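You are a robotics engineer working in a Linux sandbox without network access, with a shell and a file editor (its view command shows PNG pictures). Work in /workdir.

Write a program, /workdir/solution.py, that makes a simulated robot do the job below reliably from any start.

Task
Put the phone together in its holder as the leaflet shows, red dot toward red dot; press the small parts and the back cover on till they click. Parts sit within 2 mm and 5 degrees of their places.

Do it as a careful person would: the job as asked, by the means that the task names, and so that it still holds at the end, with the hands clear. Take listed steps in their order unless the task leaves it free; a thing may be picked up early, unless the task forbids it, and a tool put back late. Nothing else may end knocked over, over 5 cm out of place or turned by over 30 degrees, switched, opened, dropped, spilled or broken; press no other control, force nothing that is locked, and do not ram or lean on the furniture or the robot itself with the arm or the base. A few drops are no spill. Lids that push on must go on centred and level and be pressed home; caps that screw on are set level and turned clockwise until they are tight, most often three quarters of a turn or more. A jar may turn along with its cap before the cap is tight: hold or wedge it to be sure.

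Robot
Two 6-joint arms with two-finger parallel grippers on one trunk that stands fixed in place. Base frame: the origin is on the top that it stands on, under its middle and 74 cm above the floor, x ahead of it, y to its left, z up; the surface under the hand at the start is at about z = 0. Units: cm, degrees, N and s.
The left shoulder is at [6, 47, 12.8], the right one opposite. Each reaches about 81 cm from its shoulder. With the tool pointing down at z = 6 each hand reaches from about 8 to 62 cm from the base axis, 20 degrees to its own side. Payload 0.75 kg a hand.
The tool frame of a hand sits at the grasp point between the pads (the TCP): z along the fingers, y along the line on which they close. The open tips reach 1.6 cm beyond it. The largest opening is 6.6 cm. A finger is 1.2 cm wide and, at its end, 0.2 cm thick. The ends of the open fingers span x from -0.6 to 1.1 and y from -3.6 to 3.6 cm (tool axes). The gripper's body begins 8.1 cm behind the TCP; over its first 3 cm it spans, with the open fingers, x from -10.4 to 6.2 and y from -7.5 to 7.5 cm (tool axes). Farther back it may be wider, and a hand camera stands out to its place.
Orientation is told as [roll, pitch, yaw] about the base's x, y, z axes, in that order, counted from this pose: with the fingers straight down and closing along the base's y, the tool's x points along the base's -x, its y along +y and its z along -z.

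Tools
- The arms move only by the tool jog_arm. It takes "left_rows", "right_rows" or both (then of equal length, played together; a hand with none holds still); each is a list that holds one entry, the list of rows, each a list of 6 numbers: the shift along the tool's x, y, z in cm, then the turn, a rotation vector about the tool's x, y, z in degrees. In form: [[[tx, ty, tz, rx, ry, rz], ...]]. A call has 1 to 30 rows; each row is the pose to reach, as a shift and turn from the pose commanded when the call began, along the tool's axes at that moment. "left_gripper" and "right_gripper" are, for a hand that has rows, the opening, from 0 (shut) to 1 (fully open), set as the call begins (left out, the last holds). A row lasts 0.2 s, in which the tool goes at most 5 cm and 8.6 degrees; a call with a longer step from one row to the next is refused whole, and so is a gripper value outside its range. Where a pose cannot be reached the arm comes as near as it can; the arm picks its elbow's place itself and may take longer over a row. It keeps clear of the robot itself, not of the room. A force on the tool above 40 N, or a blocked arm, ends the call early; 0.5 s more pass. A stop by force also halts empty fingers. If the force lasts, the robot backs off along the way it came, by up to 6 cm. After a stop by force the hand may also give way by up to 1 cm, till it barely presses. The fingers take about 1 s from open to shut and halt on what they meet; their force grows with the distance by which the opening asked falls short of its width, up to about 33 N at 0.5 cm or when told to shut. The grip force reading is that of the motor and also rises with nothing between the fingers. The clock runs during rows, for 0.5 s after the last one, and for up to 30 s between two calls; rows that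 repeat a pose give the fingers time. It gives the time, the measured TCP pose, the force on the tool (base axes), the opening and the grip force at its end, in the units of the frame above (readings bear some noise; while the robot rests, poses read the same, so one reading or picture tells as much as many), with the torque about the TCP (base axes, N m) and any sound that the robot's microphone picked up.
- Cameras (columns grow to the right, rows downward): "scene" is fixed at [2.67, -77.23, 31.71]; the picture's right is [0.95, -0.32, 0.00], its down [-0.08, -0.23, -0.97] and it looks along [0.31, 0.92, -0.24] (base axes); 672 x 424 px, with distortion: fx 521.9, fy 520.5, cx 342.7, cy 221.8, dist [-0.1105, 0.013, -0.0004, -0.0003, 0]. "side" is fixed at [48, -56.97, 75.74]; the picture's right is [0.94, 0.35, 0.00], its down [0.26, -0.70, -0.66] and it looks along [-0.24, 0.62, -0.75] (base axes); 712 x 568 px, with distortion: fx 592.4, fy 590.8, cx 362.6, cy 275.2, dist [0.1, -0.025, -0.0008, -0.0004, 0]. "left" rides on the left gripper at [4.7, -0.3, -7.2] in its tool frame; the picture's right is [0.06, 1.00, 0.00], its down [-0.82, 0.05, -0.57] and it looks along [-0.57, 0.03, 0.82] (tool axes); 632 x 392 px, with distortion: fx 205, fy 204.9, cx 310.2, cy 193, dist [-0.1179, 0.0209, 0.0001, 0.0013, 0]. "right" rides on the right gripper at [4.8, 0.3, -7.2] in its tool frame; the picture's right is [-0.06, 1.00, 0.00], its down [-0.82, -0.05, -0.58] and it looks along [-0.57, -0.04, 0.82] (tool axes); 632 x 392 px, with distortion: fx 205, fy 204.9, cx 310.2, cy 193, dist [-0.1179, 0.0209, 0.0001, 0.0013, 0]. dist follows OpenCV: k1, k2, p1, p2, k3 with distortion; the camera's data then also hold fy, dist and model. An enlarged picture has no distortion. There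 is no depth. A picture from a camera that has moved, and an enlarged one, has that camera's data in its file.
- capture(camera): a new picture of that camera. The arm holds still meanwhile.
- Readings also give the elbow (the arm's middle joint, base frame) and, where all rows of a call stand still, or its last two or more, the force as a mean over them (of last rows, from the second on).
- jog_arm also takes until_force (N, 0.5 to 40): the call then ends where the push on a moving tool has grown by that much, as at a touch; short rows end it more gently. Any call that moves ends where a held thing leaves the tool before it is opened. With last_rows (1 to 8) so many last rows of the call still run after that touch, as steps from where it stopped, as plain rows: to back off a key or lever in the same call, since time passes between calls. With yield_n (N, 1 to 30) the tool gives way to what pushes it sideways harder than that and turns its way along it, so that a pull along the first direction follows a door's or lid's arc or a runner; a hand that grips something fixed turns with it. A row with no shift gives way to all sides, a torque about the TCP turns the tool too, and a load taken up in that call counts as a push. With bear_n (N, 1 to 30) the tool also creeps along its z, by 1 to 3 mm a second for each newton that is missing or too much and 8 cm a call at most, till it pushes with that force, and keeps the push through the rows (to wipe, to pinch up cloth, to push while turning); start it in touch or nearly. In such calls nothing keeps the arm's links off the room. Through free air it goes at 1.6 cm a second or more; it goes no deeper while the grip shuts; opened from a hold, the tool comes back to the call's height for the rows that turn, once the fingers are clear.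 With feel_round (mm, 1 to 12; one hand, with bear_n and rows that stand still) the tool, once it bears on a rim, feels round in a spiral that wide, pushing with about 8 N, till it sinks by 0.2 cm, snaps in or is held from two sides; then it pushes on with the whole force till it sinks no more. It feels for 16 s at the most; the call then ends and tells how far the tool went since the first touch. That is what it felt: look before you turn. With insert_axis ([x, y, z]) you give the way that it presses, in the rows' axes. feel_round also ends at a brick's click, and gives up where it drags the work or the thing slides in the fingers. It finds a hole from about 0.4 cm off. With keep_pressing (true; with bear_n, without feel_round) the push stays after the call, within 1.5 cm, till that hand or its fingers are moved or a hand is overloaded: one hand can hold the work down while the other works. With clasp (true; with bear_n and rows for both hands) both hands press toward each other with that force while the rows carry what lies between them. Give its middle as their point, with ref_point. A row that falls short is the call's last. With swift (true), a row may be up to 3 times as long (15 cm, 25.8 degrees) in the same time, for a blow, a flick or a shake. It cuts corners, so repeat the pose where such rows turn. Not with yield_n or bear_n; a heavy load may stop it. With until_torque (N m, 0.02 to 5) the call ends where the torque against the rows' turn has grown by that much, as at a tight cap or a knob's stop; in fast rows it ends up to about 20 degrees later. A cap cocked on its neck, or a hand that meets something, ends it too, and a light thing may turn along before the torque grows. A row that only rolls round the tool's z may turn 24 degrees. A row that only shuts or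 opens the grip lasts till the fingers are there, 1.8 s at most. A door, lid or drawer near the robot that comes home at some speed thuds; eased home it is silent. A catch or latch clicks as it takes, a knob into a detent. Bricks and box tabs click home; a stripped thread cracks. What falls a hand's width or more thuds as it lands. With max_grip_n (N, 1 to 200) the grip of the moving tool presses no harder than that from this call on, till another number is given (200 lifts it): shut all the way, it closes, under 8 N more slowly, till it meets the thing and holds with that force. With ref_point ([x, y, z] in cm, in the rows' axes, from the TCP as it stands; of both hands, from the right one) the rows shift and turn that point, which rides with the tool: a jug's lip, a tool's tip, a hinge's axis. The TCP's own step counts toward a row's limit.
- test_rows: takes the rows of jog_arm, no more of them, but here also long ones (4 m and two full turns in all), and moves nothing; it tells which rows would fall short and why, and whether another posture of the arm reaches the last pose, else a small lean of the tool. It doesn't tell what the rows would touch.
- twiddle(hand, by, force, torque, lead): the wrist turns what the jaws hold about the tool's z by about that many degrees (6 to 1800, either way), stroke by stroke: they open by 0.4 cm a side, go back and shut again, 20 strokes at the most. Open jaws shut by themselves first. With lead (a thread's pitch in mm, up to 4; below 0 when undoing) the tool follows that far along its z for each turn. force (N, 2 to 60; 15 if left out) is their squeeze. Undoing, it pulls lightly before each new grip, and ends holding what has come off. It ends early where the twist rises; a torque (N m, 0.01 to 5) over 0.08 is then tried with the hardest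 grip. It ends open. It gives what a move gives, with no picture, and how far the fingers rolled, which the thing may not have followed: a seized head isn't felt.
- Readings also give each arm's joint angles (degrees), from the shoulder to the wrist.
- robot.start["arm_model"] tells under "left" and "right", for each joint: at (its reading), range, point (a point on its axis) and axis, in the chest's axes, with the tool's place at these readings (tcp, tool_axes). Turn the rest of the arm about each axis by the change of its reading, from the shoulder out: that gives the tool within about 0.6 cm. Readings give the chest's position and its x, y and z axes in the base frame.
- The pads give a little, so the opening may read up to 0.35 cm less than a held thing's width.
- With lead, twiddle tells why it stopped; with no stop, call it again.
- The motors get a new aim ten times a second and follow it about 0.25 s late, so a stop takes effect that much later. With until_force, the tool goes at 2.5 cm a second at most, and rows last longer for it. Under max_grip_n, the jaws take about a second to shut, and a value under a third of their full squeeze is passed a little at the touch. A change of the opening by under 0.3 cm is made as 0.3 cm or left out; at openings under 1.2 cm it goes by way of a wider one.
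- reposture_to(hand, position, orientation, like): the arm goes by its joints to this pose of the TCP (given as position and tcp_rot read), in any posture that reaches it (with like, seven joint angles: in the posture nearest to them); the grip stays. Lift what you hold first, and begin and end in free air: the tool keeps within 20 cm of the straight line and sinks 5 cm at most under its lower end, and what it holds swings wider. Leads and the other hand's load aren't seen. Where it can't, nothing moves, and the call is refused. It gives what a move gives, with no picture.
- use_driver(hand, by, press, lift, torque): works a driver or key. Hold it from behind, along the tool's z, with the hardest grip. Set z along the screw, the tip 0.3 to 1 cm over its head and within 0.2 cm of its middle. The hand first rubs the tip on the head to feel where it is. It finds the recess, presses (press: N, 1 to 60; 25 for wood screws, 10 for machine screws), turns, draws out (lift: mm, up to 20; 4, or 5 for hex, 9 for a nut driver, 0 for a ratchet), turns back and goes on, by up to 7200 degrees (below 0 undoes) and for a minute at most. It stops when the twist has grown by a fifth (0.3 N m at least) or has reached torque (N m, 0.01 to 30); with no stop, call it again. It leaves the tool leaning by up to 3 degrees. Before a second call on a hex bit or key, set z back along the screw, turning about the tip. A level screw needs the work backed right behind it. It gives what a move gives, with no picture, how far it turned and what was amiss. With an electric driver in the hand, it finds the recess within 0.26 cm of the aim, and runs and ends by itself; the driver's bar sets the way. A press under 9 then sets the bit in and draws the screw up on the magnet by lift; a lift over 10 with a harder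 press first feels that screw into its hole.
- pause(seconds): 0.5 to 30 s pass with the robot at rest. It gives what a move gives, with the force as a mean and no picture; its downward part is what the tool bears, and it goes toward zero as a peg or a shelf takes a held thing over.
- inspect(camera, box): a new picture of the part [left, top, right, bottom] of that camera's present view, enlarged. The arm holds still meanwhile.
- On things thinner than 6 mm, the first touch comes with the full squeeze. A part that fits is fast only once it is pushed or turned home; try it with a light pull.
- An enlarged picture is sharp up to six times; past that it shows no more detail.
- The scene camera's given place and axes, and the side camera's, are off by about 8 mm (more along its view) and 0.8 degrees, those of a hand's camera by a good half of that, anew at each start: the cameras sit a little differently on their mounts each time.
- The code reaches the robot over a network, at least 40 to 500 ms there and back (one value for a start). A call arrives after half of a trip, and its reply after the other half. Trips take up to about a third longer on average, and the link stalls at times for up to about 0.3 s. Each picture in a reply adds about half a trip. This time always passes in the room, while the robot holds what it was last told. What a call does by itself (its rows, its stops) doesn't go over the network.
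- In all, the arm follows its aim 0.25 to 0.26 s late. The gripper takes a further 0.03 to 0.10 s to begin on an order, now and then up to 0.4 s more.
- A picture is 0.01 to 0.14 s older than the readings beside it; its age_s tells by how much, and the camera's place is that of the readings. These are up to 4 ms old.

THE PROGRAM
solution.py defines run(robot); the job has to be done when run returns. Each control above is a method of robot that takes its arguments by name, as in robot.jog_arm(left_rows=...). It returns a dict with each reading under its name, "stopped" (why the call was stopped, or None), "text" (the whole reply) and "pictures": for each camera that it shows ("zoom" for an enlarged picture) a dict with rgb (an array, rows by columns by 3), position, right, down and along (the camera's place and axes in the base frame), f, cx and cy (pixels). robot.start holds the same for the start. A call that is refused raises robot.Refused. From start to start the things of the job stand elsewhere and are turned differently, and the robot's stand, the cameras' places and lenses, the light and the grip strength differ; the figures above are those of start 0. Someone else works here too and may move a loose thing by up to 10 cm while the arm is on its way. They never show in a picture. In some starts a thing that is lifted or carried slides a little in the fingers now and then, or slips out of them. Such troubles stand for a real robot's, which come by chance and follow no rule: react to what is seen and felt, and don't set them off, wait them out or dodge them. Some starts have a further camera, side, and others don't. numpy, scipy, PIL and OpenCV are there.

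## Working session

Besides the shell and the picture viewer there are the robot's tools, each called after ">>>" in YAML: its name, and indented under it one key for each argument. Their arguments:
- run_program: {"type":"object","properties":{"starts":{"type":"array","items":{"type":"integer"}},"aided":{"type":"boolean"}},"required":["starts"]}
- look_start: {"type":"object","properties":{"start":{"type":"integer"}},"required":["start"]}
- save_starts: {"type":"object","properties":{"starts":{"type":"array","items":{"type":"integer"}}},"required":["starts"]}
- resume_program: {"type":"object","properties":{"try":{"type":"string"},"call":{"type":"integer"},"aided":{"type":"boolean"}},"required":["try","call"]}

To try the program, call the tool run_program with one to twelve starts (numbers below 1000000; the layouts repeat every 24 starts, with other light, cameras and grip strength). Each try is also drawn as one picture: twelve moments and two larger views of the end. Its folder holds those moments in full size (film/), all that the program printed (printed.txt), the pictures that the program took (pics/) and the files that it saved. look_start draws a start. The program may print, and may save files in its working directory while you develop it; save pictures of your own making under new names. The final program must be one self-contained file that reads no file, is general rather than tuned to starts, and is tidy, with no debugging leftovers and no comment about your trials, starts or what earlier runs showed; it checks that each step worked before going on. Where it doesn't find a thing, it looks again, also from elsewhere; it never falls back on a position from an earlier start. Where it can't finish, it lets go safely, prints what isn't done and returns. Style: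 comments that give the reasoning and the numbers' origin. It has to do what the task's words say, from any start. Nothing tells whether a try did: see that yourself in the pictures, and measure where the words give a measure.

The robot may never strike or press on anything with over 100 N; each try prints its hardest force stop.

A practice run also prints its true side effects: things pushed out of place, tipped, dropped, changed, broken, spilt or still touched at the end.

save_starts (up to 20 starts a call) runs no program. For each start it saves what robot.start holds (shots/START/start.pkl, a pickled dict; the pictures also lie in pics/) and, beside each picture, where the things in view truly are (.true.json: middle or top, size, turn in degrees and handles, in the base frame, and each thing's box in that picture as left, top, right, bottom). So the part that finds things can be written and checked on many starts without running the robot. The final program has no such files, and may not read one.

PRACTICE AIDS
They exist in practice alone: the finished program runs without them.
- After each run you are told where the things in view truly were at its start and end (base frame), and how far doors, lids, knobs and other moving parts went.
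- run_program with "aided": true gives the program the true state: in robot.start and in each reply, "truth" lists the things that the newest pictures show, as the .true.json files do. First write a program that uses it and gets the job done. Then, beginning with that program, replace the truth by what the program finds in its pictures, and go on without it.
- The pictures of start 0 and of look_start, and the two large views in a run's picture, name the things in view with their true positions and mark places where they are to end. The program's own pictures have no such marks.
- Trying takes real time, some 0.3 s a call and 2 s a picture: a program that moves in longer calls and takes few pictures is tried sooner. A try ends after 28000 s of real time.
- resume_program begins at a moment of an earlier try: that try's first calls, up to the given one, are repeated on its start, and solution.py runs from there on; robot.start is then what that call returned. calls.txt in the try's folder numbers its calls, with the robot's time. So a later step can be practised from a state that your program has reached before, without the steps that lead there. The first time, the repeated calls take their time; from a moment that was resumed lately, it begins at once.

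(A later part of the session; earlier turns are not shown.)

>>> run_program:
  starts: [0,3,10,14,16,17,18,19,20,21,22,23]

```text
start 0: the program ran to its end; ended at 1479 s after 1072 calls; force stops 0; side effects: none; picture: runs/103_start0/film.png
truly, at the start (base frame, cm): phone frame middle [28.1, 29.3, 1.8], turned -79.0 degrees; main board middle [36.6, 37.7, 1.5], turned -79.0 degrees; charging board middle [33.8, -10.2, 1.6], turned -84.0 degrees; phone battery middle [25.6, -30.5, 1.6], turned -84.0 degrees; large camera middle [38.1, 30.3, 1.6], turned -79.0 degrees; small camera middle [39.1, 24.8, 1.6], turned -79.0 degrees; loudspeaker middle [32.0, -15.8, 1.6], turned -84.0 degrees; vibration motor middle [36.8, -15.3, 1.6], turned -84.0 degrees; board shield middle [37.8, -25.9, 1.4], turned -84.0 degrees; connector strip middle [33.0, -26.3, 1.3], turned -84.0 degrees; back cover middle [24.2, -16.8, 1.5], turned -84.0 degrees; blue parts board middle [30.3, -21.4, 0.7], turned -84.0 degrees; blue parts board middle [33.2, 30.4, 0.7], turned -79.0 degrees; leaflet middle [62.0, 4.0, 13.3], turned -87.0 degrees
truly, at the end (base frame, cm): phone frame middle [28.9, 8.5, 2.4], turned -90.0 degrees; main board middle [28.8, 3.8, 2.4], turned -90.0 degrees; charging board middle [28.8, 14.1, 2.4], turned -90.0 degrees; phone battery middle [28.8, 9.5, 2.5], turned -90.0 degrees; large camera middle [30.7, 4.8, 2.6], turned -90.0 degrees; small camera middle [30.7, 2.9, 2.6], turned -90.0 degrees; loudspeaker middle [27.4, 14.0, 2.5], turned -90.0 degrees; vibration motor middle [30.4, 14.1, 2.5], turned -90.0 degrees; board shield middle [27.2, 4.2, 2.5], turned -91.0 degrees; connector strip middle [29.1, 9.5, 2.6], turned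 -89.0 degrees; back cover middle [28.9, 8.5, 2.9], turned -90.0 degrees; blue parts board middle [33.1, 30.4, 0.7], turned -79.0 degrees; blue parts board middle [29.9, -21.5, 0.7], turned -85.0 degrees
frame 143
main board 196
charging board 249
large camera 368
small camera 479
shield 553
vibration motor 642
loudspeaker 789
battery 857
connector strip 960
back cover 1069

start 3: the program ran to its end; ended at 1345 s after 1027 calls; force stops 0; side effects: none; picture: runs/103_start3/film.png
truly, at the start (base frame, cm): phone frame middle [28.8, 25.7, 1.8], turned -73.0 degrees; main board middle [36.4, 34.9, 1.5], turned -73.0 degrees; charging board middle [41.7, -21.5, 1.6], turned -99.0 degrees; phone battery middle [28.8, -39.2, 1.6], turned -99.0 degrees; large camera middle [38.6, 27.7, 1.6], turned -73.0 degrees; small camera middle [40.3, 22.3, 1.6], turned -73.0 degrees; loudspeaker middle [38.6, -26.5, 1.6], turned -99.0 degrees; vibration motor middle [43.3, -27.2, 1.6], turned -99.0 degrees; board shield middle [41.7, -37.7, 1.4], turned -99.0 degrees; connector strip middle [37.0, -37.0, 1.3], turned -99.0 degrees; back cover middle [30.8, -25.5, 1.5], turned -99.0 degrees; leaflet middle [59.8, -0.5, 13.3], turned -91.0 degrees; blue parts board middle [35.6, -31.5, 0.7], turned -99.0 degrees; blue parts board middle [33.7, 27.2, 0.7], turned -73.0 degrees
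truly, at the end (base frame, cm): phone frame middle [28.9, -1.5, 2.4], turned -90.0 degrees; main board middle [28.8, -6.2, 2.4], turned -90.0 degrees; charging board middle [28.8, 4.1, 2.4], turned -90.0 degrees; phone battery middle [28.8, -0.4, 2.5], turned -91.0 degrees; large camera middle [30.7, -5.2, 2.6], turned -91.0 degrees; small camera middle [30.7, -7.1, 2.6], turned -90.0 degrees; loudspeaker middle [27.4, 4.0, 2.5], turned -90.0 degrees; vibration motor middle [30.4, 4.0, 2.5], turned -90.0 degrees; board shield middle [27.2, -5.8, 2.5], turned -89.0 degrees; connector strip middle [29.1, -0.5, 2.6], turned -90.0 degrees; back cover middle [28.9, -1.5, 2.9], turned -90.0 degrees; blue parts board middle [35.4, -31.5, 0.7], turned -99.0 degrees; blue parts board middle [33.6, 27.3, 0.7], turned -73.0 degrees
frame 124
main board 190
charging board 243
large camera 379
small camera 502
shield 586
vibration motor 675
loudspeaker 768
battery 821
connector strip 935
back cover 1024

start 10: the program ran to its end; ended at 1435 s after 1128 calls; force stops 0; side effects: none; picture: runs/103_start10/film.png
truly, at the start (base frame, cm): phone frame middle [20.4, 29.7, 1.8], turned -72.0 degrees; main board middle [27.8, 39.1, 1.5], turned -72.0 degrees; charging board middle [22.3, -11.3, 1.6], turned -91.0 degrees; phone battery middle [11.7, -30.5, 1.6], turned -91.0 degrees; large camera middle [30.2, 31.9, 1.6], turned -72.0 degrees; small camera middle [32.0, 26.5, 1.6], turned -72.0 degrees; loudspeaker middle [19.8, -16.6, 1.6], turned -91.0 degrees; vibration motor middle [24.6, -16.7, 1.6], turned -91.0 degrees; board shield middle [24.3, -27.3, 1.4], turned -91.0 degrees; connector strip middle [19.5, -27.2, 1.3], turned -91.0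 degrees; back cover middle [12.0, -16.7, 1.5], turned -91.0 degrees; leaflet middle [44.4, -5.1, 13.3], turned -92.0 degrees; blue parts board middle [17.4, -22.0, 0.7], turned -91.0 degrees; blue parts board middle [25.3, 31.3, 0.7], turned -72.0 degrees
truly, at the end (base frame, cm): phone frame middle [23.9, 3.5, 2.4], turned -90.0 degrees; main board middle [23.8, -1.1, 2.4], turned -90.0 degrees; charging board middle [23.8, 9.1, 2.4], turned -90.0 degrees; phone battery middle [23.9, 4.6, 2.5], turned -90.0 degrees; large camera middle [25.7, -0.1, 2.6], turned -88.0 degrees; small camera middle [25.7, -2.0, 2.6], turned -89.0 degrees; loudspeaker middle [22.4, 9.1, 2.5], turned -91.0 degrees; vibration motor middle [25.4, 9.1, 2.5], turned -90.0 degrees; board shield middle [22.2, -0.8, 2.5], turned -90.0 degrees; connector strip middle [24.1, 4.6, 2.6], turned -90.0 degrees; back cover middle [23.9, 3.5, 2.9], turned -90.0 degrees; blue parts board middle [25.2, 31.3, 0.7], turned -72.0 degrees; blue parts board middle [17.3, -22.0, 0.7], turned -91.0 degrees; leaflet middle [44.4, -5.1, 13.3], turned -92.0 degrees
frame 112
main board 168
charging board 258
large camera 378
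small camera 454
shield 548
vibration motor 637
loudspeaker 714
battery 806
connector strip 984
back cover 1125

start 14: the program ran to its end; ended at 1685 s after 1240 calls; force stops 0; side effects: none; picture: runs/103_start14/film.png
truly, at the start (base frame, cm): phone frame middle [22.6, 20.3, 1.8], turned -65.0 degrees; main board middle [28.8, 30.5, 1.5], turned -65.0 degrees; charging board middle [36.7, -17.7, 1.6], turned -81.0 degrees; phone battery middle [29.8, -38.5, 1.6], turned -81.0 degrees; large camera middle [32.0, 23.7, 1.6], turned -65.0 degrees; small camera middle [34.4, 18.6, 1.6], turned -65.0 degrees; loudspeaker middle [35.2, -23.4, 1.6], turned -81.0 degrees; vibration motor middle [39.9, -22.6, 1.6], turned -81.0 degrees; board shield middle [41.7, -33.1, 1.4], turned -81.0 degrees; connector strip middle [36.9, -33.9, 1.3], turned -81.0 degrees; back cover middle [27.5, -24.9, 1.5], turned -81.0 degrees; leaflet middle [59.3, -2.2, 13.3], turned -95.0 degrees; blue parts board middle [33.9, -29.1, 0.7], turned -81.0 degrees; blue parts board middle [27.3, 22.5, 0.7], turned -65.0 degrees
truly, at the end (base frame, cm): phone frame middle [28.9, -1.5, 2.4], turned -90.0 degrees; main board middle [28.9, -6.2, 2.4], turned -90.0 degrees; charging board middle [28.8, 4.1, 2.4], turned -90.0 degrees; phone battery middle [28.9, -0.5, 2.5], turned -90.0 degrees; large camera middle [30.7, -5.2, 2.6], turned -90.0 degrees; small camera middle [30.7, -7.1, 2.6], turned -89.0 degrees; loudspeaker middle [27.4, 4.1, 2.5], turned -89.0 degrees; vibration motor middle [30.4, 4.1, 2.5], turned -90.0 degrees; board shield middle [27.3, -5.8, 2.5], turned -89.0 degrees; connector strip middle [29.1, -0.5, 2.6], turned -90.0 degrees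; back cover middle [28.9, -1.5, 2.9], turned -90.0 degrees; blue parts board middle [33.8, -29.1, 0.7], turned -81.0 degrees; blue parts board middle [27.2, 22.6, 0.7], turned -64.0 degrees
frame 114
main board 158
charging board 218
large camera 349
small camera 436
shield 509
vibration motor 600
loudspeaker 666
battery 736
Trying again, since the connector strip does not go into its place.
connector strip 1107
back cover 1237

start 16: the program ran to its end; ended at 1510 s after 1161 calls; force stops 0; side effects: none; picture: runs/103_start16/film.png
truly, at the start (base frame, cm): phone frame middle [23.3, 36.1, 1.8], turned -93.0 degrees; main board middle [33.6, 42.2, 1.5], turned -93.0 degrees; charging board middle [31.7, -9.5, 1.6], turned -103.0 degrees; phone battery middle [17.4, -26.1, 1.6], turned -103.0 degrees; large camera middle [33.3, 34.6, 1.6], turned -93.0 degrees; small camera middle [33.0, 29.0, 1.6], turned -93.0 degrees; loudspeaker middle [28.1, -14.2, 1.6], turned -103.0 degrees; vibration motor middle [32.8, -15.3, 1.6], turned -103.0 degrees; board shield middle [30.4, -25.6, 1.4], turned -103.0 degrees; connector strip middle [25.8, -24.5, 1.3], turned -103.0 degrees; back cover middle [20.5, -12.7, 1.5], turned -103.0 degrees; blue parts board middle [24.8, -19.0, 0.7], turned -103.0 degrees; leaflet middle [54.3, 15.3, 13.3], turned -84.0 degrees; blue parts board middle [28.5, 35.8, 0.7], turned -93.0 degrees
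truly, at the end (base frame, cm): phone frame middle [23.9, 8.5, 2.4], turned -90.0 degrees; main board middle [23.8, 3.8, 2.4], turned -90.0 degrees; charging board middle [23.8, 14.1, 2.4], turned -90.0 degrees; phone battery middle [23.8, 9.6, 2.5], turned -90.0 degrees; large camera middle [25.7, 4.8, 2.6], turned -90.0 degrees; small camera middle [25.7, 2.9, 2.6], turned -90.0 degrees; loudspeaker middle [22.4, 14.0, 2.5], turned -90.0 degrees; vibration motor middle [25.4, 14.0, 2.5], turned -90.0 degrees; board shield middle [22.2, 4.2, 2.5], turned -91.0 degrees; connector strip middle [24.1, 9.5, 2.6], turned -89.0 degrees; back cover middle [23.9, 8.5, 2.9], turned -90.0 degrees; blue parts board middle [28.4, 35.9, 0.7], turned -93.0 degrees; blue parts board middle [24.6, -19.0, 0.7], turned -103.0 degrees; leaflet middle [54.3, 15.3, 13.3], turned -84.0 degrees
Trying again, since the left hand lost sight of the holder.
frame 138
main board 189
charging board 267
large camera 384
small camera 451
shield 580
vibration motor 754
loudspeaker 844
battery 897
connector strip 1014
back cover 1158

start 17: the program ran to its end; ended at 1861 s after 1277 calls; force stops 0; side effects: none; picture: runs/103_start17/film.png
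truly, at the start (base frame, cm): phone frame middle [19.3, 23.0, 1.8], turned -110.0 degrees; main board middle [30.9, 25.9, 1.5], turned -110.0 degrees; charging board middle [29.7, -14.7, 1.6], turned -99.0 degrees; phone battery middle [16.6, -32.2, 1.6], turned -99.0 degrees; large camera middle [28.4, 18.7, 1.6], turned -110.0 degrees; small camera middle [26.5, 13.4, 1.6], turned -110.0 degrees; loudspeaker middle [26.5, -19.7, 1.6], turned -99.0 degrees; vibration motor middle [31.2, -20.4, 1.6], turned -99.0 degrees; board shield middle [29.5, -30.9, 1.4], turned -99.0 degrees; connector strip middle [24.8, -30.1, 1.3], turned -99.0 degrees; back cover middle [18.7, -18.6, 1.5], turned -99.0 degrees; leaflet middle [51.4, -0.7, 13.3], turned -84.0 degrees; blue parts board middle [24.2, 21.3, 0.7], turned -110.0 degrees; blue parts board middle [23.4, -24.6, 0.7], turned -99.0 degrees
truly, at the end (base frame, cm): phone frame middle [28.9, -1.5, 2.4], turned -90.0 degrees; main board middle [28.9, -6.2, 2.4], turned -90.0 degrees; charging board middle [28.9, 4.1, 2.4], turned -90.0 degrees; phone battery middle [28.9, -0.4, 2.5], turned -90.0 degrees; large camera middle [30.7, -5.2, 2.6], turned -90.0 degrees; small camera middle [30.7, -7.1, 2.6], turned -90.0 degrees; loudspeaker middle [27.4, 4.1, 2.5], turned -92.0 degrees; vibration motor middle [30.5, 4.1, 2.5], turned -90.0 degrees; board shield middle [27.3, -5.8, 2.5], turned -90.0 degrees; connector strip middle [29.1, -0.5, 2.6], turned -91.0 degrees; back cover middle [28.9, -1.5, 2.9], turned -90.0 degrees; blue parts board middle [23.3, -24.7, 0.7], turned -100.0 degrees; blue parts board middle [24.1, 21.4, 0.7], turned -110.0 degrees
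Trying again, since the left hand lost sight of the holder.
Trying again, since the left hand lost sight of the holder.
frame 228
main board 282
charging board 338
large camera 416
small camera 499
shield 575
vibration motor 656
loudspeaker 741
battery 802
Trying again, since the connector strip does not go into its place.
connector strip 1162
Trying again, since the right hand lost sight of the holder.
back cover 1274

start 18: the program ran to its end; ended at 1470 s after 1040 calls; force stops 0; side effects: none; picture: runs/103_start18/film.png
truly, at the start (base frame, cm): phone frame middle [24.0, 37.6, 1.8], turned -124.0 degrees; main board middle [36.0, 37.5, 1.5], turned -124.0 degrees; charging board middle [31.4, -8.2, 1.6], turned -108.0 degrees; phone battery middle [15.7, -23.5, 1.6], turned -108.0 degrees; large camera middle [31.7, 31.2, 1.6], turned -124.0 degrees; small camera middle [28.6, 26.6, 1.6], turned -124.0 degrees; loudspeaker middle [27.5, -12.6, 1.6], turned -108.0 degrees; vibration motor middle [32.0, -14.1, 1.6], turned -108.0 degrees; board shield middle [28.7, -24.2, 1.4], turned -108.0 degrees; connector strip middle [24.2, -22.7, 1.3], turned -108.0 degrees; back cover middle [20.0, -10.4, 1.5], turned -108.0 degrees; blue parts board middle [23.7, -17.1, 0.7], turned -108.0 degrees; leaflet middle [56.1, 9.9, 13.3], turned -88.0 degrees; blue parts board middle [28.3, 34.7, 0.7], turned -124.0 degrees
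truly, at the end (base frame, cm): phone frame middle [28.9, 8.5, 2.4], turned -90.0 degrees; main board middle [28.9, 3.8, 2.4], turned -90.0 degrees; charging board middle [28.8, 14.1, 2.4], turned -90.0 degrees; phone battery middle [28.9, 9.5, 2.5], turned -90.0 degrees; large camera middle [30.7, 4.8, 2.6], turned -90.0 degrees; small camera middle [30.7, 2.9, 2.6], turned -90.0 degrees; loudspeaker middle [27.4, 14.0, 2.5], turned -90.0 degrees; vibration motor middle [30.4, 14.0, 2.5], turned -89.0 degrees; board shield middle [27.3, 4.2, 2.5], turned -90.0 degrees; connector strip middle [29.2, 9.5, 2.6], turned -90.0 degrees; back cover middle [28.9, 8.5, 2.9], turned -90.0 degrees; blue parts board middle [28.2, 34.9, 0.7], turned -125.0 degrees; blue parts board middle [23.5, -17.0, 0.7], turned -108.0 degrees
frame 142
main board 201
charging board 261
large camera 335
small camera 411
shield 485
vibration motor 579
loudspeaker 653
battery 751
connector strip 867
back cover 1037

start 19: the program ran to its end; ended at 1432 s after 1080 calls; force stops 0; side effects: none; picture: runs/103_start19/film.png
truly, at the start (base frame, cm): phone frame middle [17.1, 25.2, 1.8], turned -129.0 degrees; main board middle [29.1, 24.0, 1.5], turned -129.0 degrees; charging board middle [30.2, -18.9, 1.6], turned -71.0 degrees; phone battery middle [26.7, -40.5, 1.6], turned -71.0 degrees; large camera middle [24.3, 18.1, 1.6], turned -129.0 degrees; small camera middle [20.7, 13.8, 1.6], turned -129.0 degrees; loudspeaker middle [29.7, -24.8, 1.6], turned -71.0 degrees; vibration motor middle [34.2, -23.3, 1.6], turned -71.0 degrees; board shield middle [37.6, -33.3, 1.4], turned -71.0 degrees; connector strip middle [33.0, -34.8, 1.3], turned -71.0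 degrees; back cover middle [22.3, -27.5, 1.5], turned -71.0 degrees; blue parts board middle [29.3, -30.6, 0.7], turned -71.0 degrees; blue parts board middle [21.2, 21.9, 0.7], turned -129.0 degrees; leaflet middle [58.0, -6.9, 13.3], turned -80.0 degrees
truly, at the end (base frame, cm): phone frame middle [28.9, -1.5, 2.4], turned -90.0 degrees; main board middle [28.8, -6.1, 2.4], turned -90.0 degrees; charging board middle [28.8, 4.1, 2.4], turned -90.0 degrees; phone battery middle [28.9, -0.4, 2.5], turned -90.0 degrees; large camera middle [30.7, -5.1, 2.6], turned -90.0 degrees; small camera middle [30.7, -7.0, 2.6], turned -88.0 degrees; loudspeaker middle [27.4, 4.1, 2.5], turned -89.0 degrees; vibration motor middle [30.4, 4.1, 2.5], turned -90.0 degrees; board shield middle [27.2, -5.8, 2.5], turned -90.0 degrees; connector strip middle [29.1, -0.5, 2.6], turned -89.0 degrees; back cover middle [28.9, -1.5, 2.9], turned -90.0 degrees; blue parts board middle [29.1, -30.7, 0.7], turned -71.0 degrees; blue parts board middle [21.0, 22.2, 0.7], turned -130.0 degrees
frame 124
main board 244
charging board 296
large camera 436
small camera 531
shield 610
vibration motor 670
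loudspeaker 738
battery 803
connector strip 911
Trying again, since the right hand lost sight of the holder.
Trying again, since the right hand lost sight of the holder.
back cover 1077

start 20: the program ran to its end; ended at 1416 s after 1016 calls; force stops 0; side effects: none; picture: runs/103_start20/film.png
truly, at the start (base frame, cm): phone frame middle [20.5, 24.5, 1.8], turned -96.0 degrees; main board middle [31.2, 29.9, 1.5], turned -96.0 degrees; charging board middle [38.2, -16.2, 1.6], turned -100.0 degrees; phone battery middle [24.7, -33.5, 1.6], turned -100.0 degrees; large camera middle [30.3, 22.3, 1.6], turned -96.0 degrees; small camera middle [29.7, 16.8, 1.6], turned -96.0 degrees; loudspeaker middle [34.9, -21.1, 1.6], turned -100.0 degrees; vibration motor middle [39.6, -21.9, 1.6], turned -100.0 degrees; board shield middle [37.7, -32.4, 1.4], turned -100.0 degrees; connector strip middle [33.0, -31.5, 1.3], turned -100.0 degrees; back cover middle [27.2, -19.9, 1.5], turned -100.0 degrees; blue parts board middle [31.7, -26.0, 0.7], turned -100.0 degrees; blue parts board middle [25.7, 23.9, 0.7], turned -96.0 degrees; leaflet middle [59.0, -3.3, 13.3], turned -89.0 degrees
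truly, at the end (base frame, cm): phone frame middle [28.9, -1.5, 2.4], turned -90.0 degrees; main board middle [28.9, -6.1, 2.4], turned -90.0 degrees; charging board middle [28.9, 4.1, 2.4], turned -90.0 degrees; phone battery middle [28.9, -0.4, 2.5], turned -91.0 degrees; large camera middle [30.7, -5.1, 2.6], turned -89.0 degrees; small camera middle [30.7, -7.0, 2.6], turned -90.0 degrees; loudspeaker middle [27.5, 4.1, 2.5], turned -91.0 degrees; vibration motor middle [30.5, 4.1, 2.5], turned -88.0 degrees; board shield middle [27.3, -5.8, 2.5], turned -90.0 degrees; connector strip middle [29.1, -0.4, 2.6], turned -90.0 degrees; back cover middle [28.9, -1.5, 2.9], turned -90.0 degrees; blue parts board middle [31.6, -26.0, 0.7], turned -100.0 degrees; blue parts board middle [25.5, 24.0, 0.7], turned -97.0 degrees
frame 187
main board 267
charging board 344
large camera 415
small camera 502
shield 574
vibration motor 645
loudspeaker 720
battery 785
connector strip 906
back cover 1013

start 21: the program ran to its end; ended at 1624 s after 1264 calls; force stops 0; side effects: none; picture: runs/103_start21/film.png
truly, at the start (base frame, cm): phone frame middle [25.1, 20.3, 1.8], turned -67.0 degrees; main board middle [31.8, 30.3, 1.5], turned -67.0 degrees; charging board middle [34.0, -20.1, 1.6], turned -96.0 degrees; phone battery middle [21.8, -38.2, 1.6], turned -96.0 degrees; large camera middle [34.7, 23.3, 1.6], turned -67.0 degrees; small camera middle [36.9, 18.1, 1.6], turned -67.0 degrees; loudspeaker middle [31.1, -25.2, 1.6], turned -96.0 degrees; vibration motor middle [35.8, -25.7, 1.6], turned -96.0 degrees; board shield middle [34.7, -36.2, 1.4], turned -96.0 degrees; connector strip middle [29.9, -35.7, 1.3], turned -96.0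 degrees; back cover middle [23.3, -24.5, 1.5], turned -96.0 degrees; blue parts board middle [29.9, 22.4, 0.7], turned -67.0 degrees; leaflet middle [60.9, -9.6, 13.3], turned -89.0 degrees; blue parts board middle [28.3, -30.3, 0.7], turned -96.0 degrees
truly, at the end (base frame, cm): phone frame middle [28.9, -1.5, 2.4], turned -90.0 degrees; main board middle [28.8, -6.1, 2.4], turned -90.0 degrees; charging board middle [28.8, 4.1, 2.4], turned -90.0 degrees; phone battery middle [28.8, -0.5, 2.5], turned -90.0 degrees; large camera middle [30.7, -5.1, 2.6], turned -89.0 degrees; small camera middle [30.7, -7.0, 2.6], turned -90.0 degrees; loudspeaker middle [27.4, 4.1, 2.5], turned -90.0 degrees; vibration motor middle [30.4, 4.1, 2.5], turned -90.0 degrees; board shield middle [27.2, -5.8, 2.5], turned -89.0 degrees; connector strip middle [29.1, -0.4, 2.6], turned -90.0 degrees; back cover middle [28.9, -1.5, 2.9], turned -90.0 degrees; blue parts board middle [28.0, -30.3, 0.7], turned -97.0 degrees; blue parts board middle [29.8, 22.4, 0.7], turned -67.0 degrees
frame 140
main board 237
charging board 307
large camera 402
small camera 503
shield 626
vibration motor 742
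loudspeaker 852
battery 951
connector strip 1144
back cover 1261

start 22: the program ran to its end; ended at 1750 s after 1162 calls; force stops 0; side effects: none; picture: runs/103_start22/film.png
truly, at the start (base frame, cm): phone frame middle [28.8, 31.9, 1.8], turned -88.0 degrees; main board middle [38.5, 38.9, 1.5], turned -88.0 degrees; charging board middle [25.9, -8.0, 1.6], turned -78.0 degrees; phone battery middle [20.0, -29.1, 1.6], turned -78.0 degrees; large camera middle [38.9, 31.4, 1.6], turned -88.0 degrees; small camera middle [39.1, 25.8, 1.6], turned -88.0 degrees; loudspeaker middle [24.7, -13.7, 1.6], turned -78.0 degrees; vibration motor middle [29.4, -12.7, 1.6], turned -78.0 degrees; board shield middle [31.6, -23.1, 1.4], turned -78.0 degrees; connector strip middle [26.9, -24.1, 1.3], turned -78.0 degrees; back cover middle [17.1, -15.6, 1.5], turned -78.0 degrees; blue parts board middle [23.7, -19.5, 0.7], turned -78.0 degrees; blue parts board middle [34.0, 32.1, 0.7], turned -88.0 degrees; leaflet middle [60.2, -4.1, 13.3], turned -90.0 degrees
truly, at the end (base frame, cm): phone frame middle [28.9, 8.5, 2.4], turned -90.0 degrees; main board middle [28.9, 3.9, 2.4], turned -90.0 degrees; charging board middle [28.9, 14.1, 2.4], turned -90.0 degrees; phone battery middle [28.9, 9.5, 2.5], turned -90.0 degrees; large camera middle [30.7, 4.9, 2.6], turned -90.0 degrees; small camera middle [30.7, 3.0, 2.6], turned -90.0 degrees; loudspeaker middle [27.4, 14.1, 2.5], turned -90.0 degrees; vibration motor middle [30.5, 14.1, 2.5], turned -90.0 degrees; board shield middle [27.3, 4.2, 2.5], turned -90.0 degrees; connector strip middle [29.2, 9.5, 2.6], turned -90.0 degrees; back cover middle [28.9, 8.5, 2.9], turned -90.0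 degrees; blue parts board middle [33.8, 32.2, 0.7], turned -88.0 degrees; blue parts board middle [23.5, -19.5, 0.7], turned -78.0 degrees
frame 126
main board 173
charging board 225
large camera 298
small camera 368
shield 500
vibration motor 639
loudspeaker 729
battery 810
connector strip 934
Trying again, since the right hand lost sight of the holder.
Trying again, since the right hand lost sight of the holder.
back cover 1159

start 23: the program ran to its end; ended at 1618 s after 1192 calls; force stops 0; side effects: none; picture: runs/103_start23/film.png
truly, at the start (base frame, cm): phone frame middle [24.8, 21.9, 1.8], turned -82.0 degrees; main board middle [33.8, 29.8, 1.5], turned -82.0 degrees; charging board middle [37.8, -13.4, 1.6], turned -84.0 degrees; phone battery middle [29.7, -33.8, 1.6], turned -84.0 degrees; large camera middle [34.8, 22.2, 1.6], turned -82.0 degrees; small camera middle [35.5, 16.7, 1.6], turned -82.0 degrees; loudspeaker middle [36.0, -19.0, 1.6], turned -84.0 degrees; vibration motor middle [40.7, -18.5, 1.6], turned -84.0 degrees; board shield middle [41.9, -29.1, 1.4], turned -84.0 degrees; connector strip middle [37.1, -29.6, 1.3], turned -84.0 degrees; back cover middle [28.2, -20.1, 1.5], turned -84.0 degrees; blue parts board middle [34.3, -24.7, 0.7], turned -84.0 degrees; blue parts board middle [29.9, 22.6, 0.7], turned -82.0 degrees; leaflet middle [60.1, -2.6, 13.3], turned -82.0 degrees
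truly, at the end (base frame, cm): phone frame middle [28.9, -1.5, 2.4], turned -90.0 degrees; main board middle [28.9, -6.1, 2.4], turned -90.0 degrees; charging board middle [28.9, 4.1, 2.4], turned -90.0 degrees; phone battery middle [28.9, -0.4, 2.5], turned -90.0 degrees; large camera middle [30.8, -5.1, 2.6], turned -90.0 degrees; small camera middle [30.8, -7.0, 2.6], turned -93.0 degrees; loudspeaker middle [27.4, 4.1, 2.5], turned -90.0 degrees; vibration motor middle [30.5, 4.1, 2.5], turned -90.0 degrees; board shield middle [27.3, -5.8, 2.5], turned -90.0 degrees; connector strip middle [29.2, -0.4, 2.6], turned -90.0 degrees; back cover middle [28.9, -1.5, 2.9], turned -90.0 degrees; blue parts board middle [33.9, -24.8, 0.7], turned -84.0 degrees; blue parts board middle [29.7, 22.7, 0.7], turned -82.0 degrees
Trying again, since the left hand lost sight of the holder.
Trying again, since the left hand lost sight of the holder.
frame 227
main board 333
charging board 408
large camera 481
small camera 546
shield 617
vibration motor 826
loudspeaker 907
battery 961
connector strip 1094
back cover 1189
```

View /workdir/runs/103_start14/film.png

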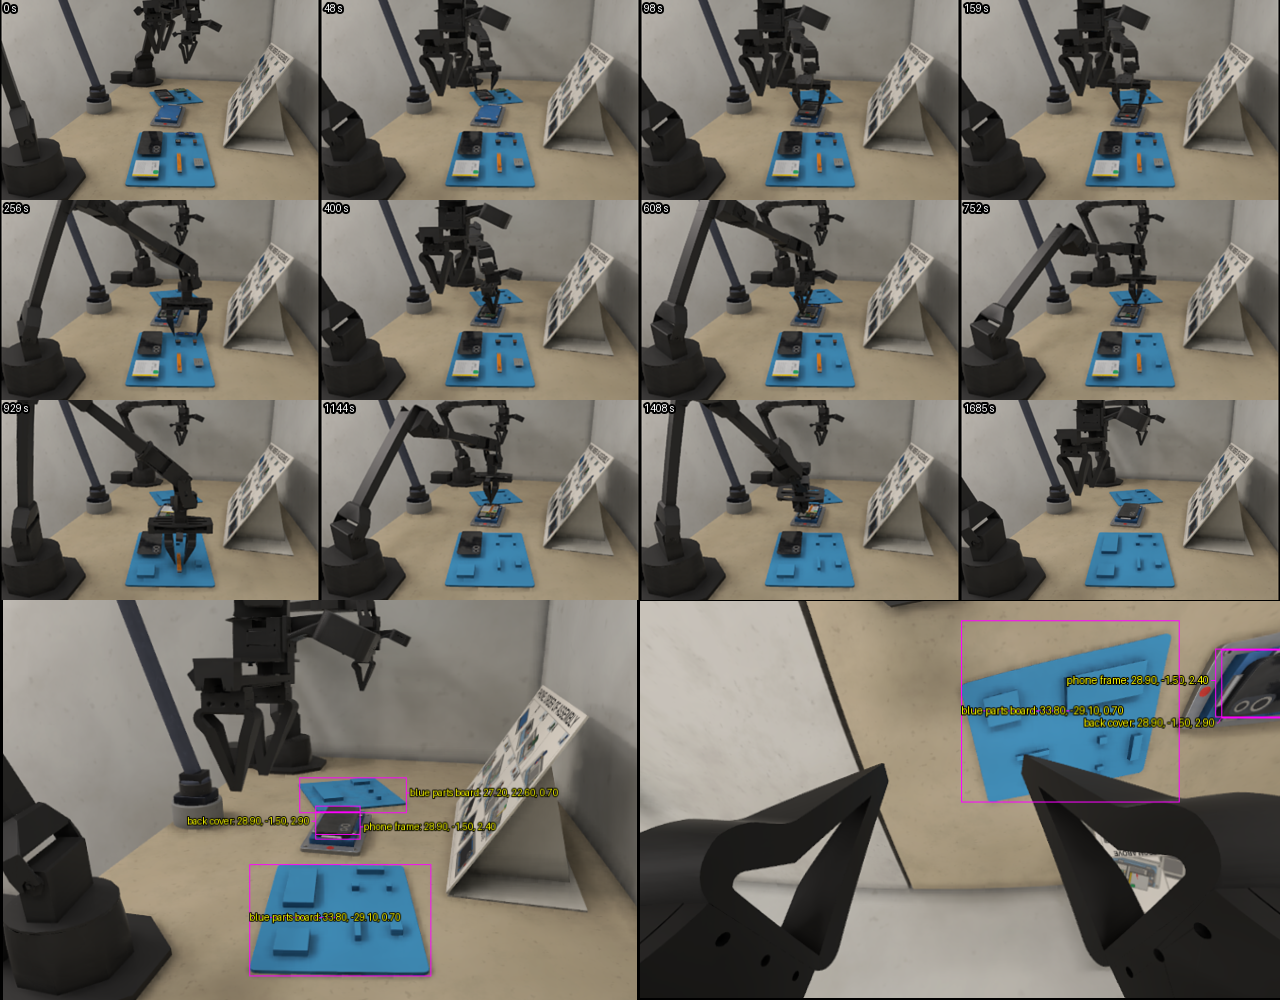

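```bash
cd /workdir/runs; cp -r ../dev/src ../dev/src_v10; for s in 14 17; do echo "== $s"; awk '/checkpoint.*pick connector/{p=1} /PRINT connector/{p=0} p' 103_start$s/log.txt | grep -E "PRINT|OFFSETS|push|drag|REPLY|False|checkpoint|in hand" | cut -c1-260 | grep -v "hand.*share 0\.[0-5]"; done; for s in 0 3 10 14 16 17 18 19 20 21 22 23; do echo -n "$s: snaps $(grep -c snap 103_start$s/log.txt) pops $(grep -c "pop" 103_start$s/log.txt) drags $(grep -c " drag " 103_start$s/log.txt) pushes $(grep -c " push " 103_start$s/log.txt) settleFalse $(grep -c "settle False" 103_start$s/log.txt) leant $(grep -c "leant" 103_start$s/log.txt); "; done
```

```text
== 14
[736 913s] == checkpoint 736 pick connector strip cpu 11
[760 937s]   measure connector strip in hand 167 share 0.89 off [-0.    0.    0.    0.01  0.03 -0.02] local [-0.03 -0.05 -0.85]
[760 937s] == checkpoint 760 place connector strip cpu 11
[766 944s]   measure connector strip in hand 169 share 0.95 off [ 0.01  0.    0.05 10.03  0.33 -0.02] local [-0.04 -0.2  -0.87]
[766 944s]   measure connector strip in hand 170 share 0.95 off [ 0.01  0.    0.05 10.04  0.34 -0.02] local [-0.04 -0.2  -0.87]
[769 947s]   measure connector strip in hand 171 share 0.94 off [ 0.    0.    0.    0.05 -0.    0.07] local [-0.04 -0.2  -0.88]
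[777 953s]   measure connector strip in hand 173 share 0.96 off [ 0.   -0.    0.    0.05 -0.12  0.04] local [-0.04 -0.2  -0.88]
[790 964s]   measure connector strip in hand 175 share 0.97 off [ 0.    0.    0.    0.08  0.21 -0.03] local [-0.03 -0.2  -0.88]
[793 969s] == checkpoint 793 seat connector strip cpu 12
[795 970s]   OFFSETS connector strip share 0.98 off [-0.    0.37  0.01 18.83  0.27 -0.62]
[814 1008s]      drag (array([-0.37, -0.01]), 3) from [29.85  0.29  3.03] (-11 -10 -28|1) (-20 -29 -52|1) (-42 -22 -56|2) (-54 -17 -56|1) (-67 -26 -82|-1)
[818 1012s]   OFFSETS connector strip share 0.94 off [ 0.53  0.36  0.02 10.94 -1.39 -0.94]
[834 1042s]      drag (array([-0.38,  0.51]), 3) from [29.97 -0.37  3.05] (-4 0 -11|3) (-6 -2 -13|4) (-15 4 -12|4) (-31 40 -17|5) (-37 53 -23|4) (-36 55 -23|3)
[838 1048s]   OFFSETS connector strip share 0.89 off [-0.08  0.36  0.05  1.96 -0.54 -0.76]
[861 1089s]      drag (array([-0.36, -0.09]), 3) from [29.86  0.57  3.07] (3 4 -2|9) (0 1 -1|7) (-4 -5 -4|8) (-17 -11 -8|8) (-30 -15 -13|8) (-32 -13 -13|2)
[865 1094s]   OFFSETS connector strip share 0.89 off [-0.03  0.35 -0.   -0.19  0.05 -0.6 ]
[884 1135s]      drag (array([-0.35, -0.04]), 3) from [29.91  0.36  3.03] (2 0 -5|7) (2 -2 -5|8) (0 -4 -5|8) (-19 -11 -11|8) (-27 -14 -13|6) (-29 -15 -13|7) (-31 -15 -11|1)
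[888 1140s]   OFFSETS connector strip share 1.00 off [-0.02  0.33 -0.01 17.16  0.49 -0.58]
[903 1165s]      drag (array([-0.33, -0.03]), 3) from [29.8   0.38  3.02] (-9 -8 -23|2) (-22 -31 -55|2) (-40 -23 -54|1) (-44 -24 -57|1)
[907 1170s]   OFFSETS connector strip share 0.93 off [-0.02  0.31  0.06  8.32 -0.63 -0.72]
[933 1214s]      drag (array([-0.31, -0.03]), 3) from [29.81  0.44  3.11] (0 0 -4|5) (0 -3 -4|5) (-1 -5 -5|8) (-10 -9 -8|7) (-19 -14 -11|7) (-21 -14 -11|7) (-46 -13 -18|5) (-53 -9 -20|2)
[937 1219s]   OFFSETS connector strip share 0.89 off [-0.01  0.3   0.01  0.19 -0.25 -0.49]
[961 1273s]   settle False 19 calls [0.07 0.08] {'lane': 0.1} z 3.00 miss [ 0.02 -0.01  0.1 ] [ 0.   0.3 -0. ] F [1.5, 1.5, 3.9]
[968 1281s]      drag (array([-0.3 , -0.02]), 3) from [29.85  0.3   3.1 ] (2 2 -2|10) (1 0 -1|7) (0 -1 -1|7) (-1 -2 -2|7) (-12 -6 -4|7) (-36 -11 -11|7) (-38 -10 -10|1)
[970 1285s] !! PRINT Trying again, since the connector strip does not go into its place.
[972 1289s] == checkpoint 972 search connector strip cpu 13
[977 1293s]   measure connector strip in hand 192 share 0.90 off [-0.01  0.02 -0.01  0.05 -0.41  0.22] local [29.68  0.11  2.69]
[977 1293s]   measure connector strip in hand 193 share 0.90 off [ 0.01 -0.02 -0.01 -0.05  0.41  0.22] local [29.68  0.11  2.69]
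[977 1293s] == checkpoint 977 pick connector strip cpu 14
[1009 1351s]   settle False 19 calls [0.1  0.06] {'lane': 0.12} z 2.44 miss [0.03 0.05 0.3 ] [-0.1 -0.2  0. ] F [2.1, 1.3, 8.6]
[1015 1358s]   measure connector strip in hand 198 share 0.95 off [ 0.01 -0.33  0.05 -0.91 -0.25  0.61] local [-0.09 -0.01 -0.11]
[1015 1358s]   measure connector strip in hand 199 share 0.95 off [ 0.01 -0.33  0.05 -0.91 -0.25  0.61] local [-0.09 -0.01 -0.11]
[1015 1358s] == checkpoint 1015 place connector strip cpu 14
[1021 1362s]   measure connector strip in hand 201 share 0.96 off [-0.   -0.   -0.   -0.01 -0.09 -0.08] local [-0.09 -0.01 -0.1 ]
[1024 1365s]   measure connector strip in hand 202 share 0.95 off [ 0.   -0.    0.   -0.02 -0.08 -0.1 ] local [-0.1  -0.01 -0.11]
[1028 1368s]   measure connector strip in hand 204 share 0.96 off [ 0.    0.    0.    0.   -0.12 -0.04] local [-0.1  -0.01 -0.11]
[1038 1384s]   measure connector strip in hand 206 share 0.94 off [ 0.    0.    0.   -0.   -0.13 -0.2 ] local [-0.1  -0.01 -0.11]
[1041 1390s] == checkpoint 1041 seat connector strip cpu 15
[1043 1391s]   OFFSETS connector strip share 0.98 off [ 0.01 -0.06 -0.    0.01  0.13 -0.19]
[1095 1496s]    REPLY jog_arm None ['heard: snap']
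[1096 1498s]      push True from [29.49  1.32  3.34] (-2 1 -9|4) (-1 3 -12|6) (0 6 -18|8) (-2 3 -23|12) (-2 11 -17|-1)
[1107 1514s]   OFFSETS connector strip share 0.97 off [ 0.04 -0.04 -0.02 -0.04 -0.98 -0.1 ]
== 17
[802 1050s] == checkpoint 802 pick connector strip cpu 11
[828 1077s]   measure connector strip in hand 186 share 0.90 off [-0.   -0.   -0.    0.02  0.31 -0.02] local [-0.   -0.04 -0.88]
[828 1077s] == checkpoint 828 place connector strip cpu 12
[834 1085s]   measure connector strip in hand 188 share 0.90 off [ 0.    0.   -0.01  0.03  0.52  0.03] local [-0.01 -0.04 -0.87]
[837 1088s]   measure connector strip in hand 189 share 0.89 off [ 0.01  0.   -0.    0.03  0.51  0.03] local [-0.01 -0.04 -0.87]
[841 1091s]   measure connector strip in hand 191 share 0.92 off [ 0.   -0.    0.03  8.66  0.63 -0.01] local [-0.   -0.18 -0.89]
[841 1091s]   measure connector strip in hand 192 share 0.92 off [ 0.   -0.    0.03  8.65  0.63 -0.01] local [-0.   -0.18 -0.89]
[852 1106s]   measure connector strip in hand 194 share 0.98 off [ 0.    0.    0.    0.05 -0.06 -0.02] local [-0.01 -0.18 -0.89]
[855 1112s] == checkpoint 855 seat connector strip cpu 12
[857 1113s]   OFFSETS connector strip share 0.97 off [ 0.   -0.02 -0.   -0.03  0.2   2.96]
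[874 1148s]      drag (array([0.03, 0.  ]), 3) from [29.62  0.6   3.05] (-6 -8 -19|3) (-6 -9 -21|4) (-6 -10 -20|3) (-6 -10 -20|3) (-6 -11 -20|3) (-4 -8 -21|6) (-1 -5 -21|3)
[878 1153s]   OFFSETS connector strip share 0.98 off [ 0.07 -0.02 -0.01  0.05  0.14  3.14]
[892 1185s]      drag (array([0.03, 0.07]), 3) from [29.57  0.51  3.06] (-3 -3 -18|4) (-3 -3 -19|4) (-2 -3 -19|4) (0 1 -20|4) (2 2 -20|1)
[896 1190s]   OFFSETS connector strip share 0.97 off [ 0.08 -0.01 -0.01  0.06  0.08  3.26]
[914 1232s]      drag (array([0.01, 0.08]), 3) from [29.61  0.39  3.06] (-5 -9 -20|5) (-5 -10 -20|4) (-5 -9 -21|4) (-3 -6 -21|4) (1 2 -20|4) (1 2 -20|3)
[918 1237s]   OFFSETS connector strip share 0.99 off [ 0.07 -0.   -0.01  0.05  0.1   3.28]
[937 1271s]      drag (array([0.01, 0.07]), 3) from [29.58  0.32  3.02] (0 -1 -13|4) (0 -1 -14|4) (0 -1 -14|5) (0 0 -15|5) (0 2 -16|5) (3 11 -16|5) (3 11 -15|3)
[941 1276s]   OFFSETS connector strip share 0.98 off [ 0.06 -0.   -0.01  0.06  0.15  3.19]
[960 1316s]      drag (array([0.01, 0.06]), 3) from [29.63  0.34  3.03] (-5 -1 -11|1) (-5 -2 -15|3) (-2 -4 -15|4) (-1 4 -16|4) (0 5 -15|3)
[964 1321s]   OFFSETS connector strip share 0.98 off [ 0.07  0.01 -0.01  0.05  0.14  3.21]
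[985 1362s]      drag (array([-0.01,  0.07]), 3) from [29.59  0.2   3.04] (0 3 -16|3) (0 2 -18|4) (0 0 -16|2) (-1 2 -17|3) (0 5 -17|4) (3 13 -17|5) (4 14 -17|3)
[989 1367s]   OFFSETS connector strip share 0.98 off [ 0.07 -0.01 -0.01  0.05  0.14  3.3 ]
[1008 1412s]      drag (array([0.02, 0.07]), 3) from [29.59  0.43  3.03] (-2 -3 -13|3) (-1 -1 -16|5) (-2 -2 -15|4) (-1 0 -15|4) (1 3 -17|5) (3 4 -17|3)
[1010 1416s] !! PRINT Trying again, since the connector strip does not go into its place.
[1012 1420s] == checkpoint 1012 search connector strip cpu 13
[1017 1425s]   measure connector strip in hand 210 share 0.96 off [-0.07  0.08  0.05  0.   -0.18 -1.14] local [29.52  0.21  2.75]
[1017 1425s]   measure connector strip in hand 211 share 0.96 off [ 0.07 -0.08  0.05 -0.    0.18 -1.14] local [29.52  0.21  2.75]
[1017 1425s] == checkpoint 1017 pick connector strip cpu 14
[1047 1484s]   settle False 17 calls [0.1  0.06] {'lane': 0.12} z 2.49 miss [-0.02 -0.01  0.15] [0.4 0.1 0.1] F [-0.3, -0.7, 3.2]
[1053 1492s]   measure connector strip in hand 216 share 0.96 off [-0.01 -0.    0.   -0.03  0.01 -0.17] local [ 0.06 -0.   -0.1 ]
[1053 1492s] == checkpoint 1053 place connector strip cpu 14
[1059 1496s]   measure connector strip in hand 218 share 0.96 off [-0.    0.    0.   -0.02  0.01 -0.13] local [ 0.05 -0.01 -0.1 ]
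[1062 1500s]   measure connector strip in hand 219 share 0.96 off [ 0.    0.    0.01 -0.01 -0.1  -0.14] local [ 0.05 -0.01 -0.1 ]
[1067 1504s]   measure connector strip in hand 221 share 0.97 off [-0.    0.    0.   -0.02 -0.1  -0.15] local [ 0.05 -0.01 -0.1 ]
[1080 1518s]   measure connector strip in hand 223 share 0.98 off [-0.    0.    0.   -0.03 -0.02 -0.15] local [ 0.05 -0.01 -0.1 ]
[1083 1524s] == checkpoint 1083 seat connector strip cpu 15
[1085 1525s]   OFFSETS connector strip share 0.98 off [ 0.02 -0.02 -0.    0.03  0.11 -0.09]
[1150 1662s]    REPLY jog_arm None ['heard: snap']
[1151 1663s]      push True from [29.62  1.65  3.33] (0 2 -5|4) (-4 2 -12|8) (-5 3 -14|11) (-2 4 -19|13) (-4 0 -10|-0)
[1162 1680s]   OFFSETS connector strip share 0.97 off [ 0.03 -0.02 -0.02  0.03 -1.05 -0.44]
0: snaps 7 pops 0 drags 0 pushes 7 settleFalse 0 leant 0; 3: snaps 7 pops 0 drags 0 pushes 7 settleFalse 0 leant 0; 10: snaps 7 pops 0 drags 0 pushes 7 settleFalse 0 leant 0; 14: snaps 7 pops 0 drags 7 pushes 7 settleFalse 2 leant 0; 16: snaps 7 pops 0 drags 0 pushes 7 settleFalse 0 leant 0; 17: snaps 7 pops 0 drags 7 pushes 7 settleFalse 1 leant 0; 18: snaps 7 pops 0 drags 0 pushes 7 settleFalse 0 leant 0; 19: snaps 7 pops 0 drags 1 pushes 7 settleFalse 0 leant 0; 20: snaps 7 pops 0 drags 0 pushes 7 settleFalse 0 leant 0; 21: snaps 7 pops 0 drags 4 pushes 7 settleFalse 0 leant 0; 22: snaps 7 pops 0 drags 0 pushes 7 settleFalse 0 leant 0; 23: snaps 7 pops 0 drags 0 pushes 7 settleFalse 1 leant 0; 
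```

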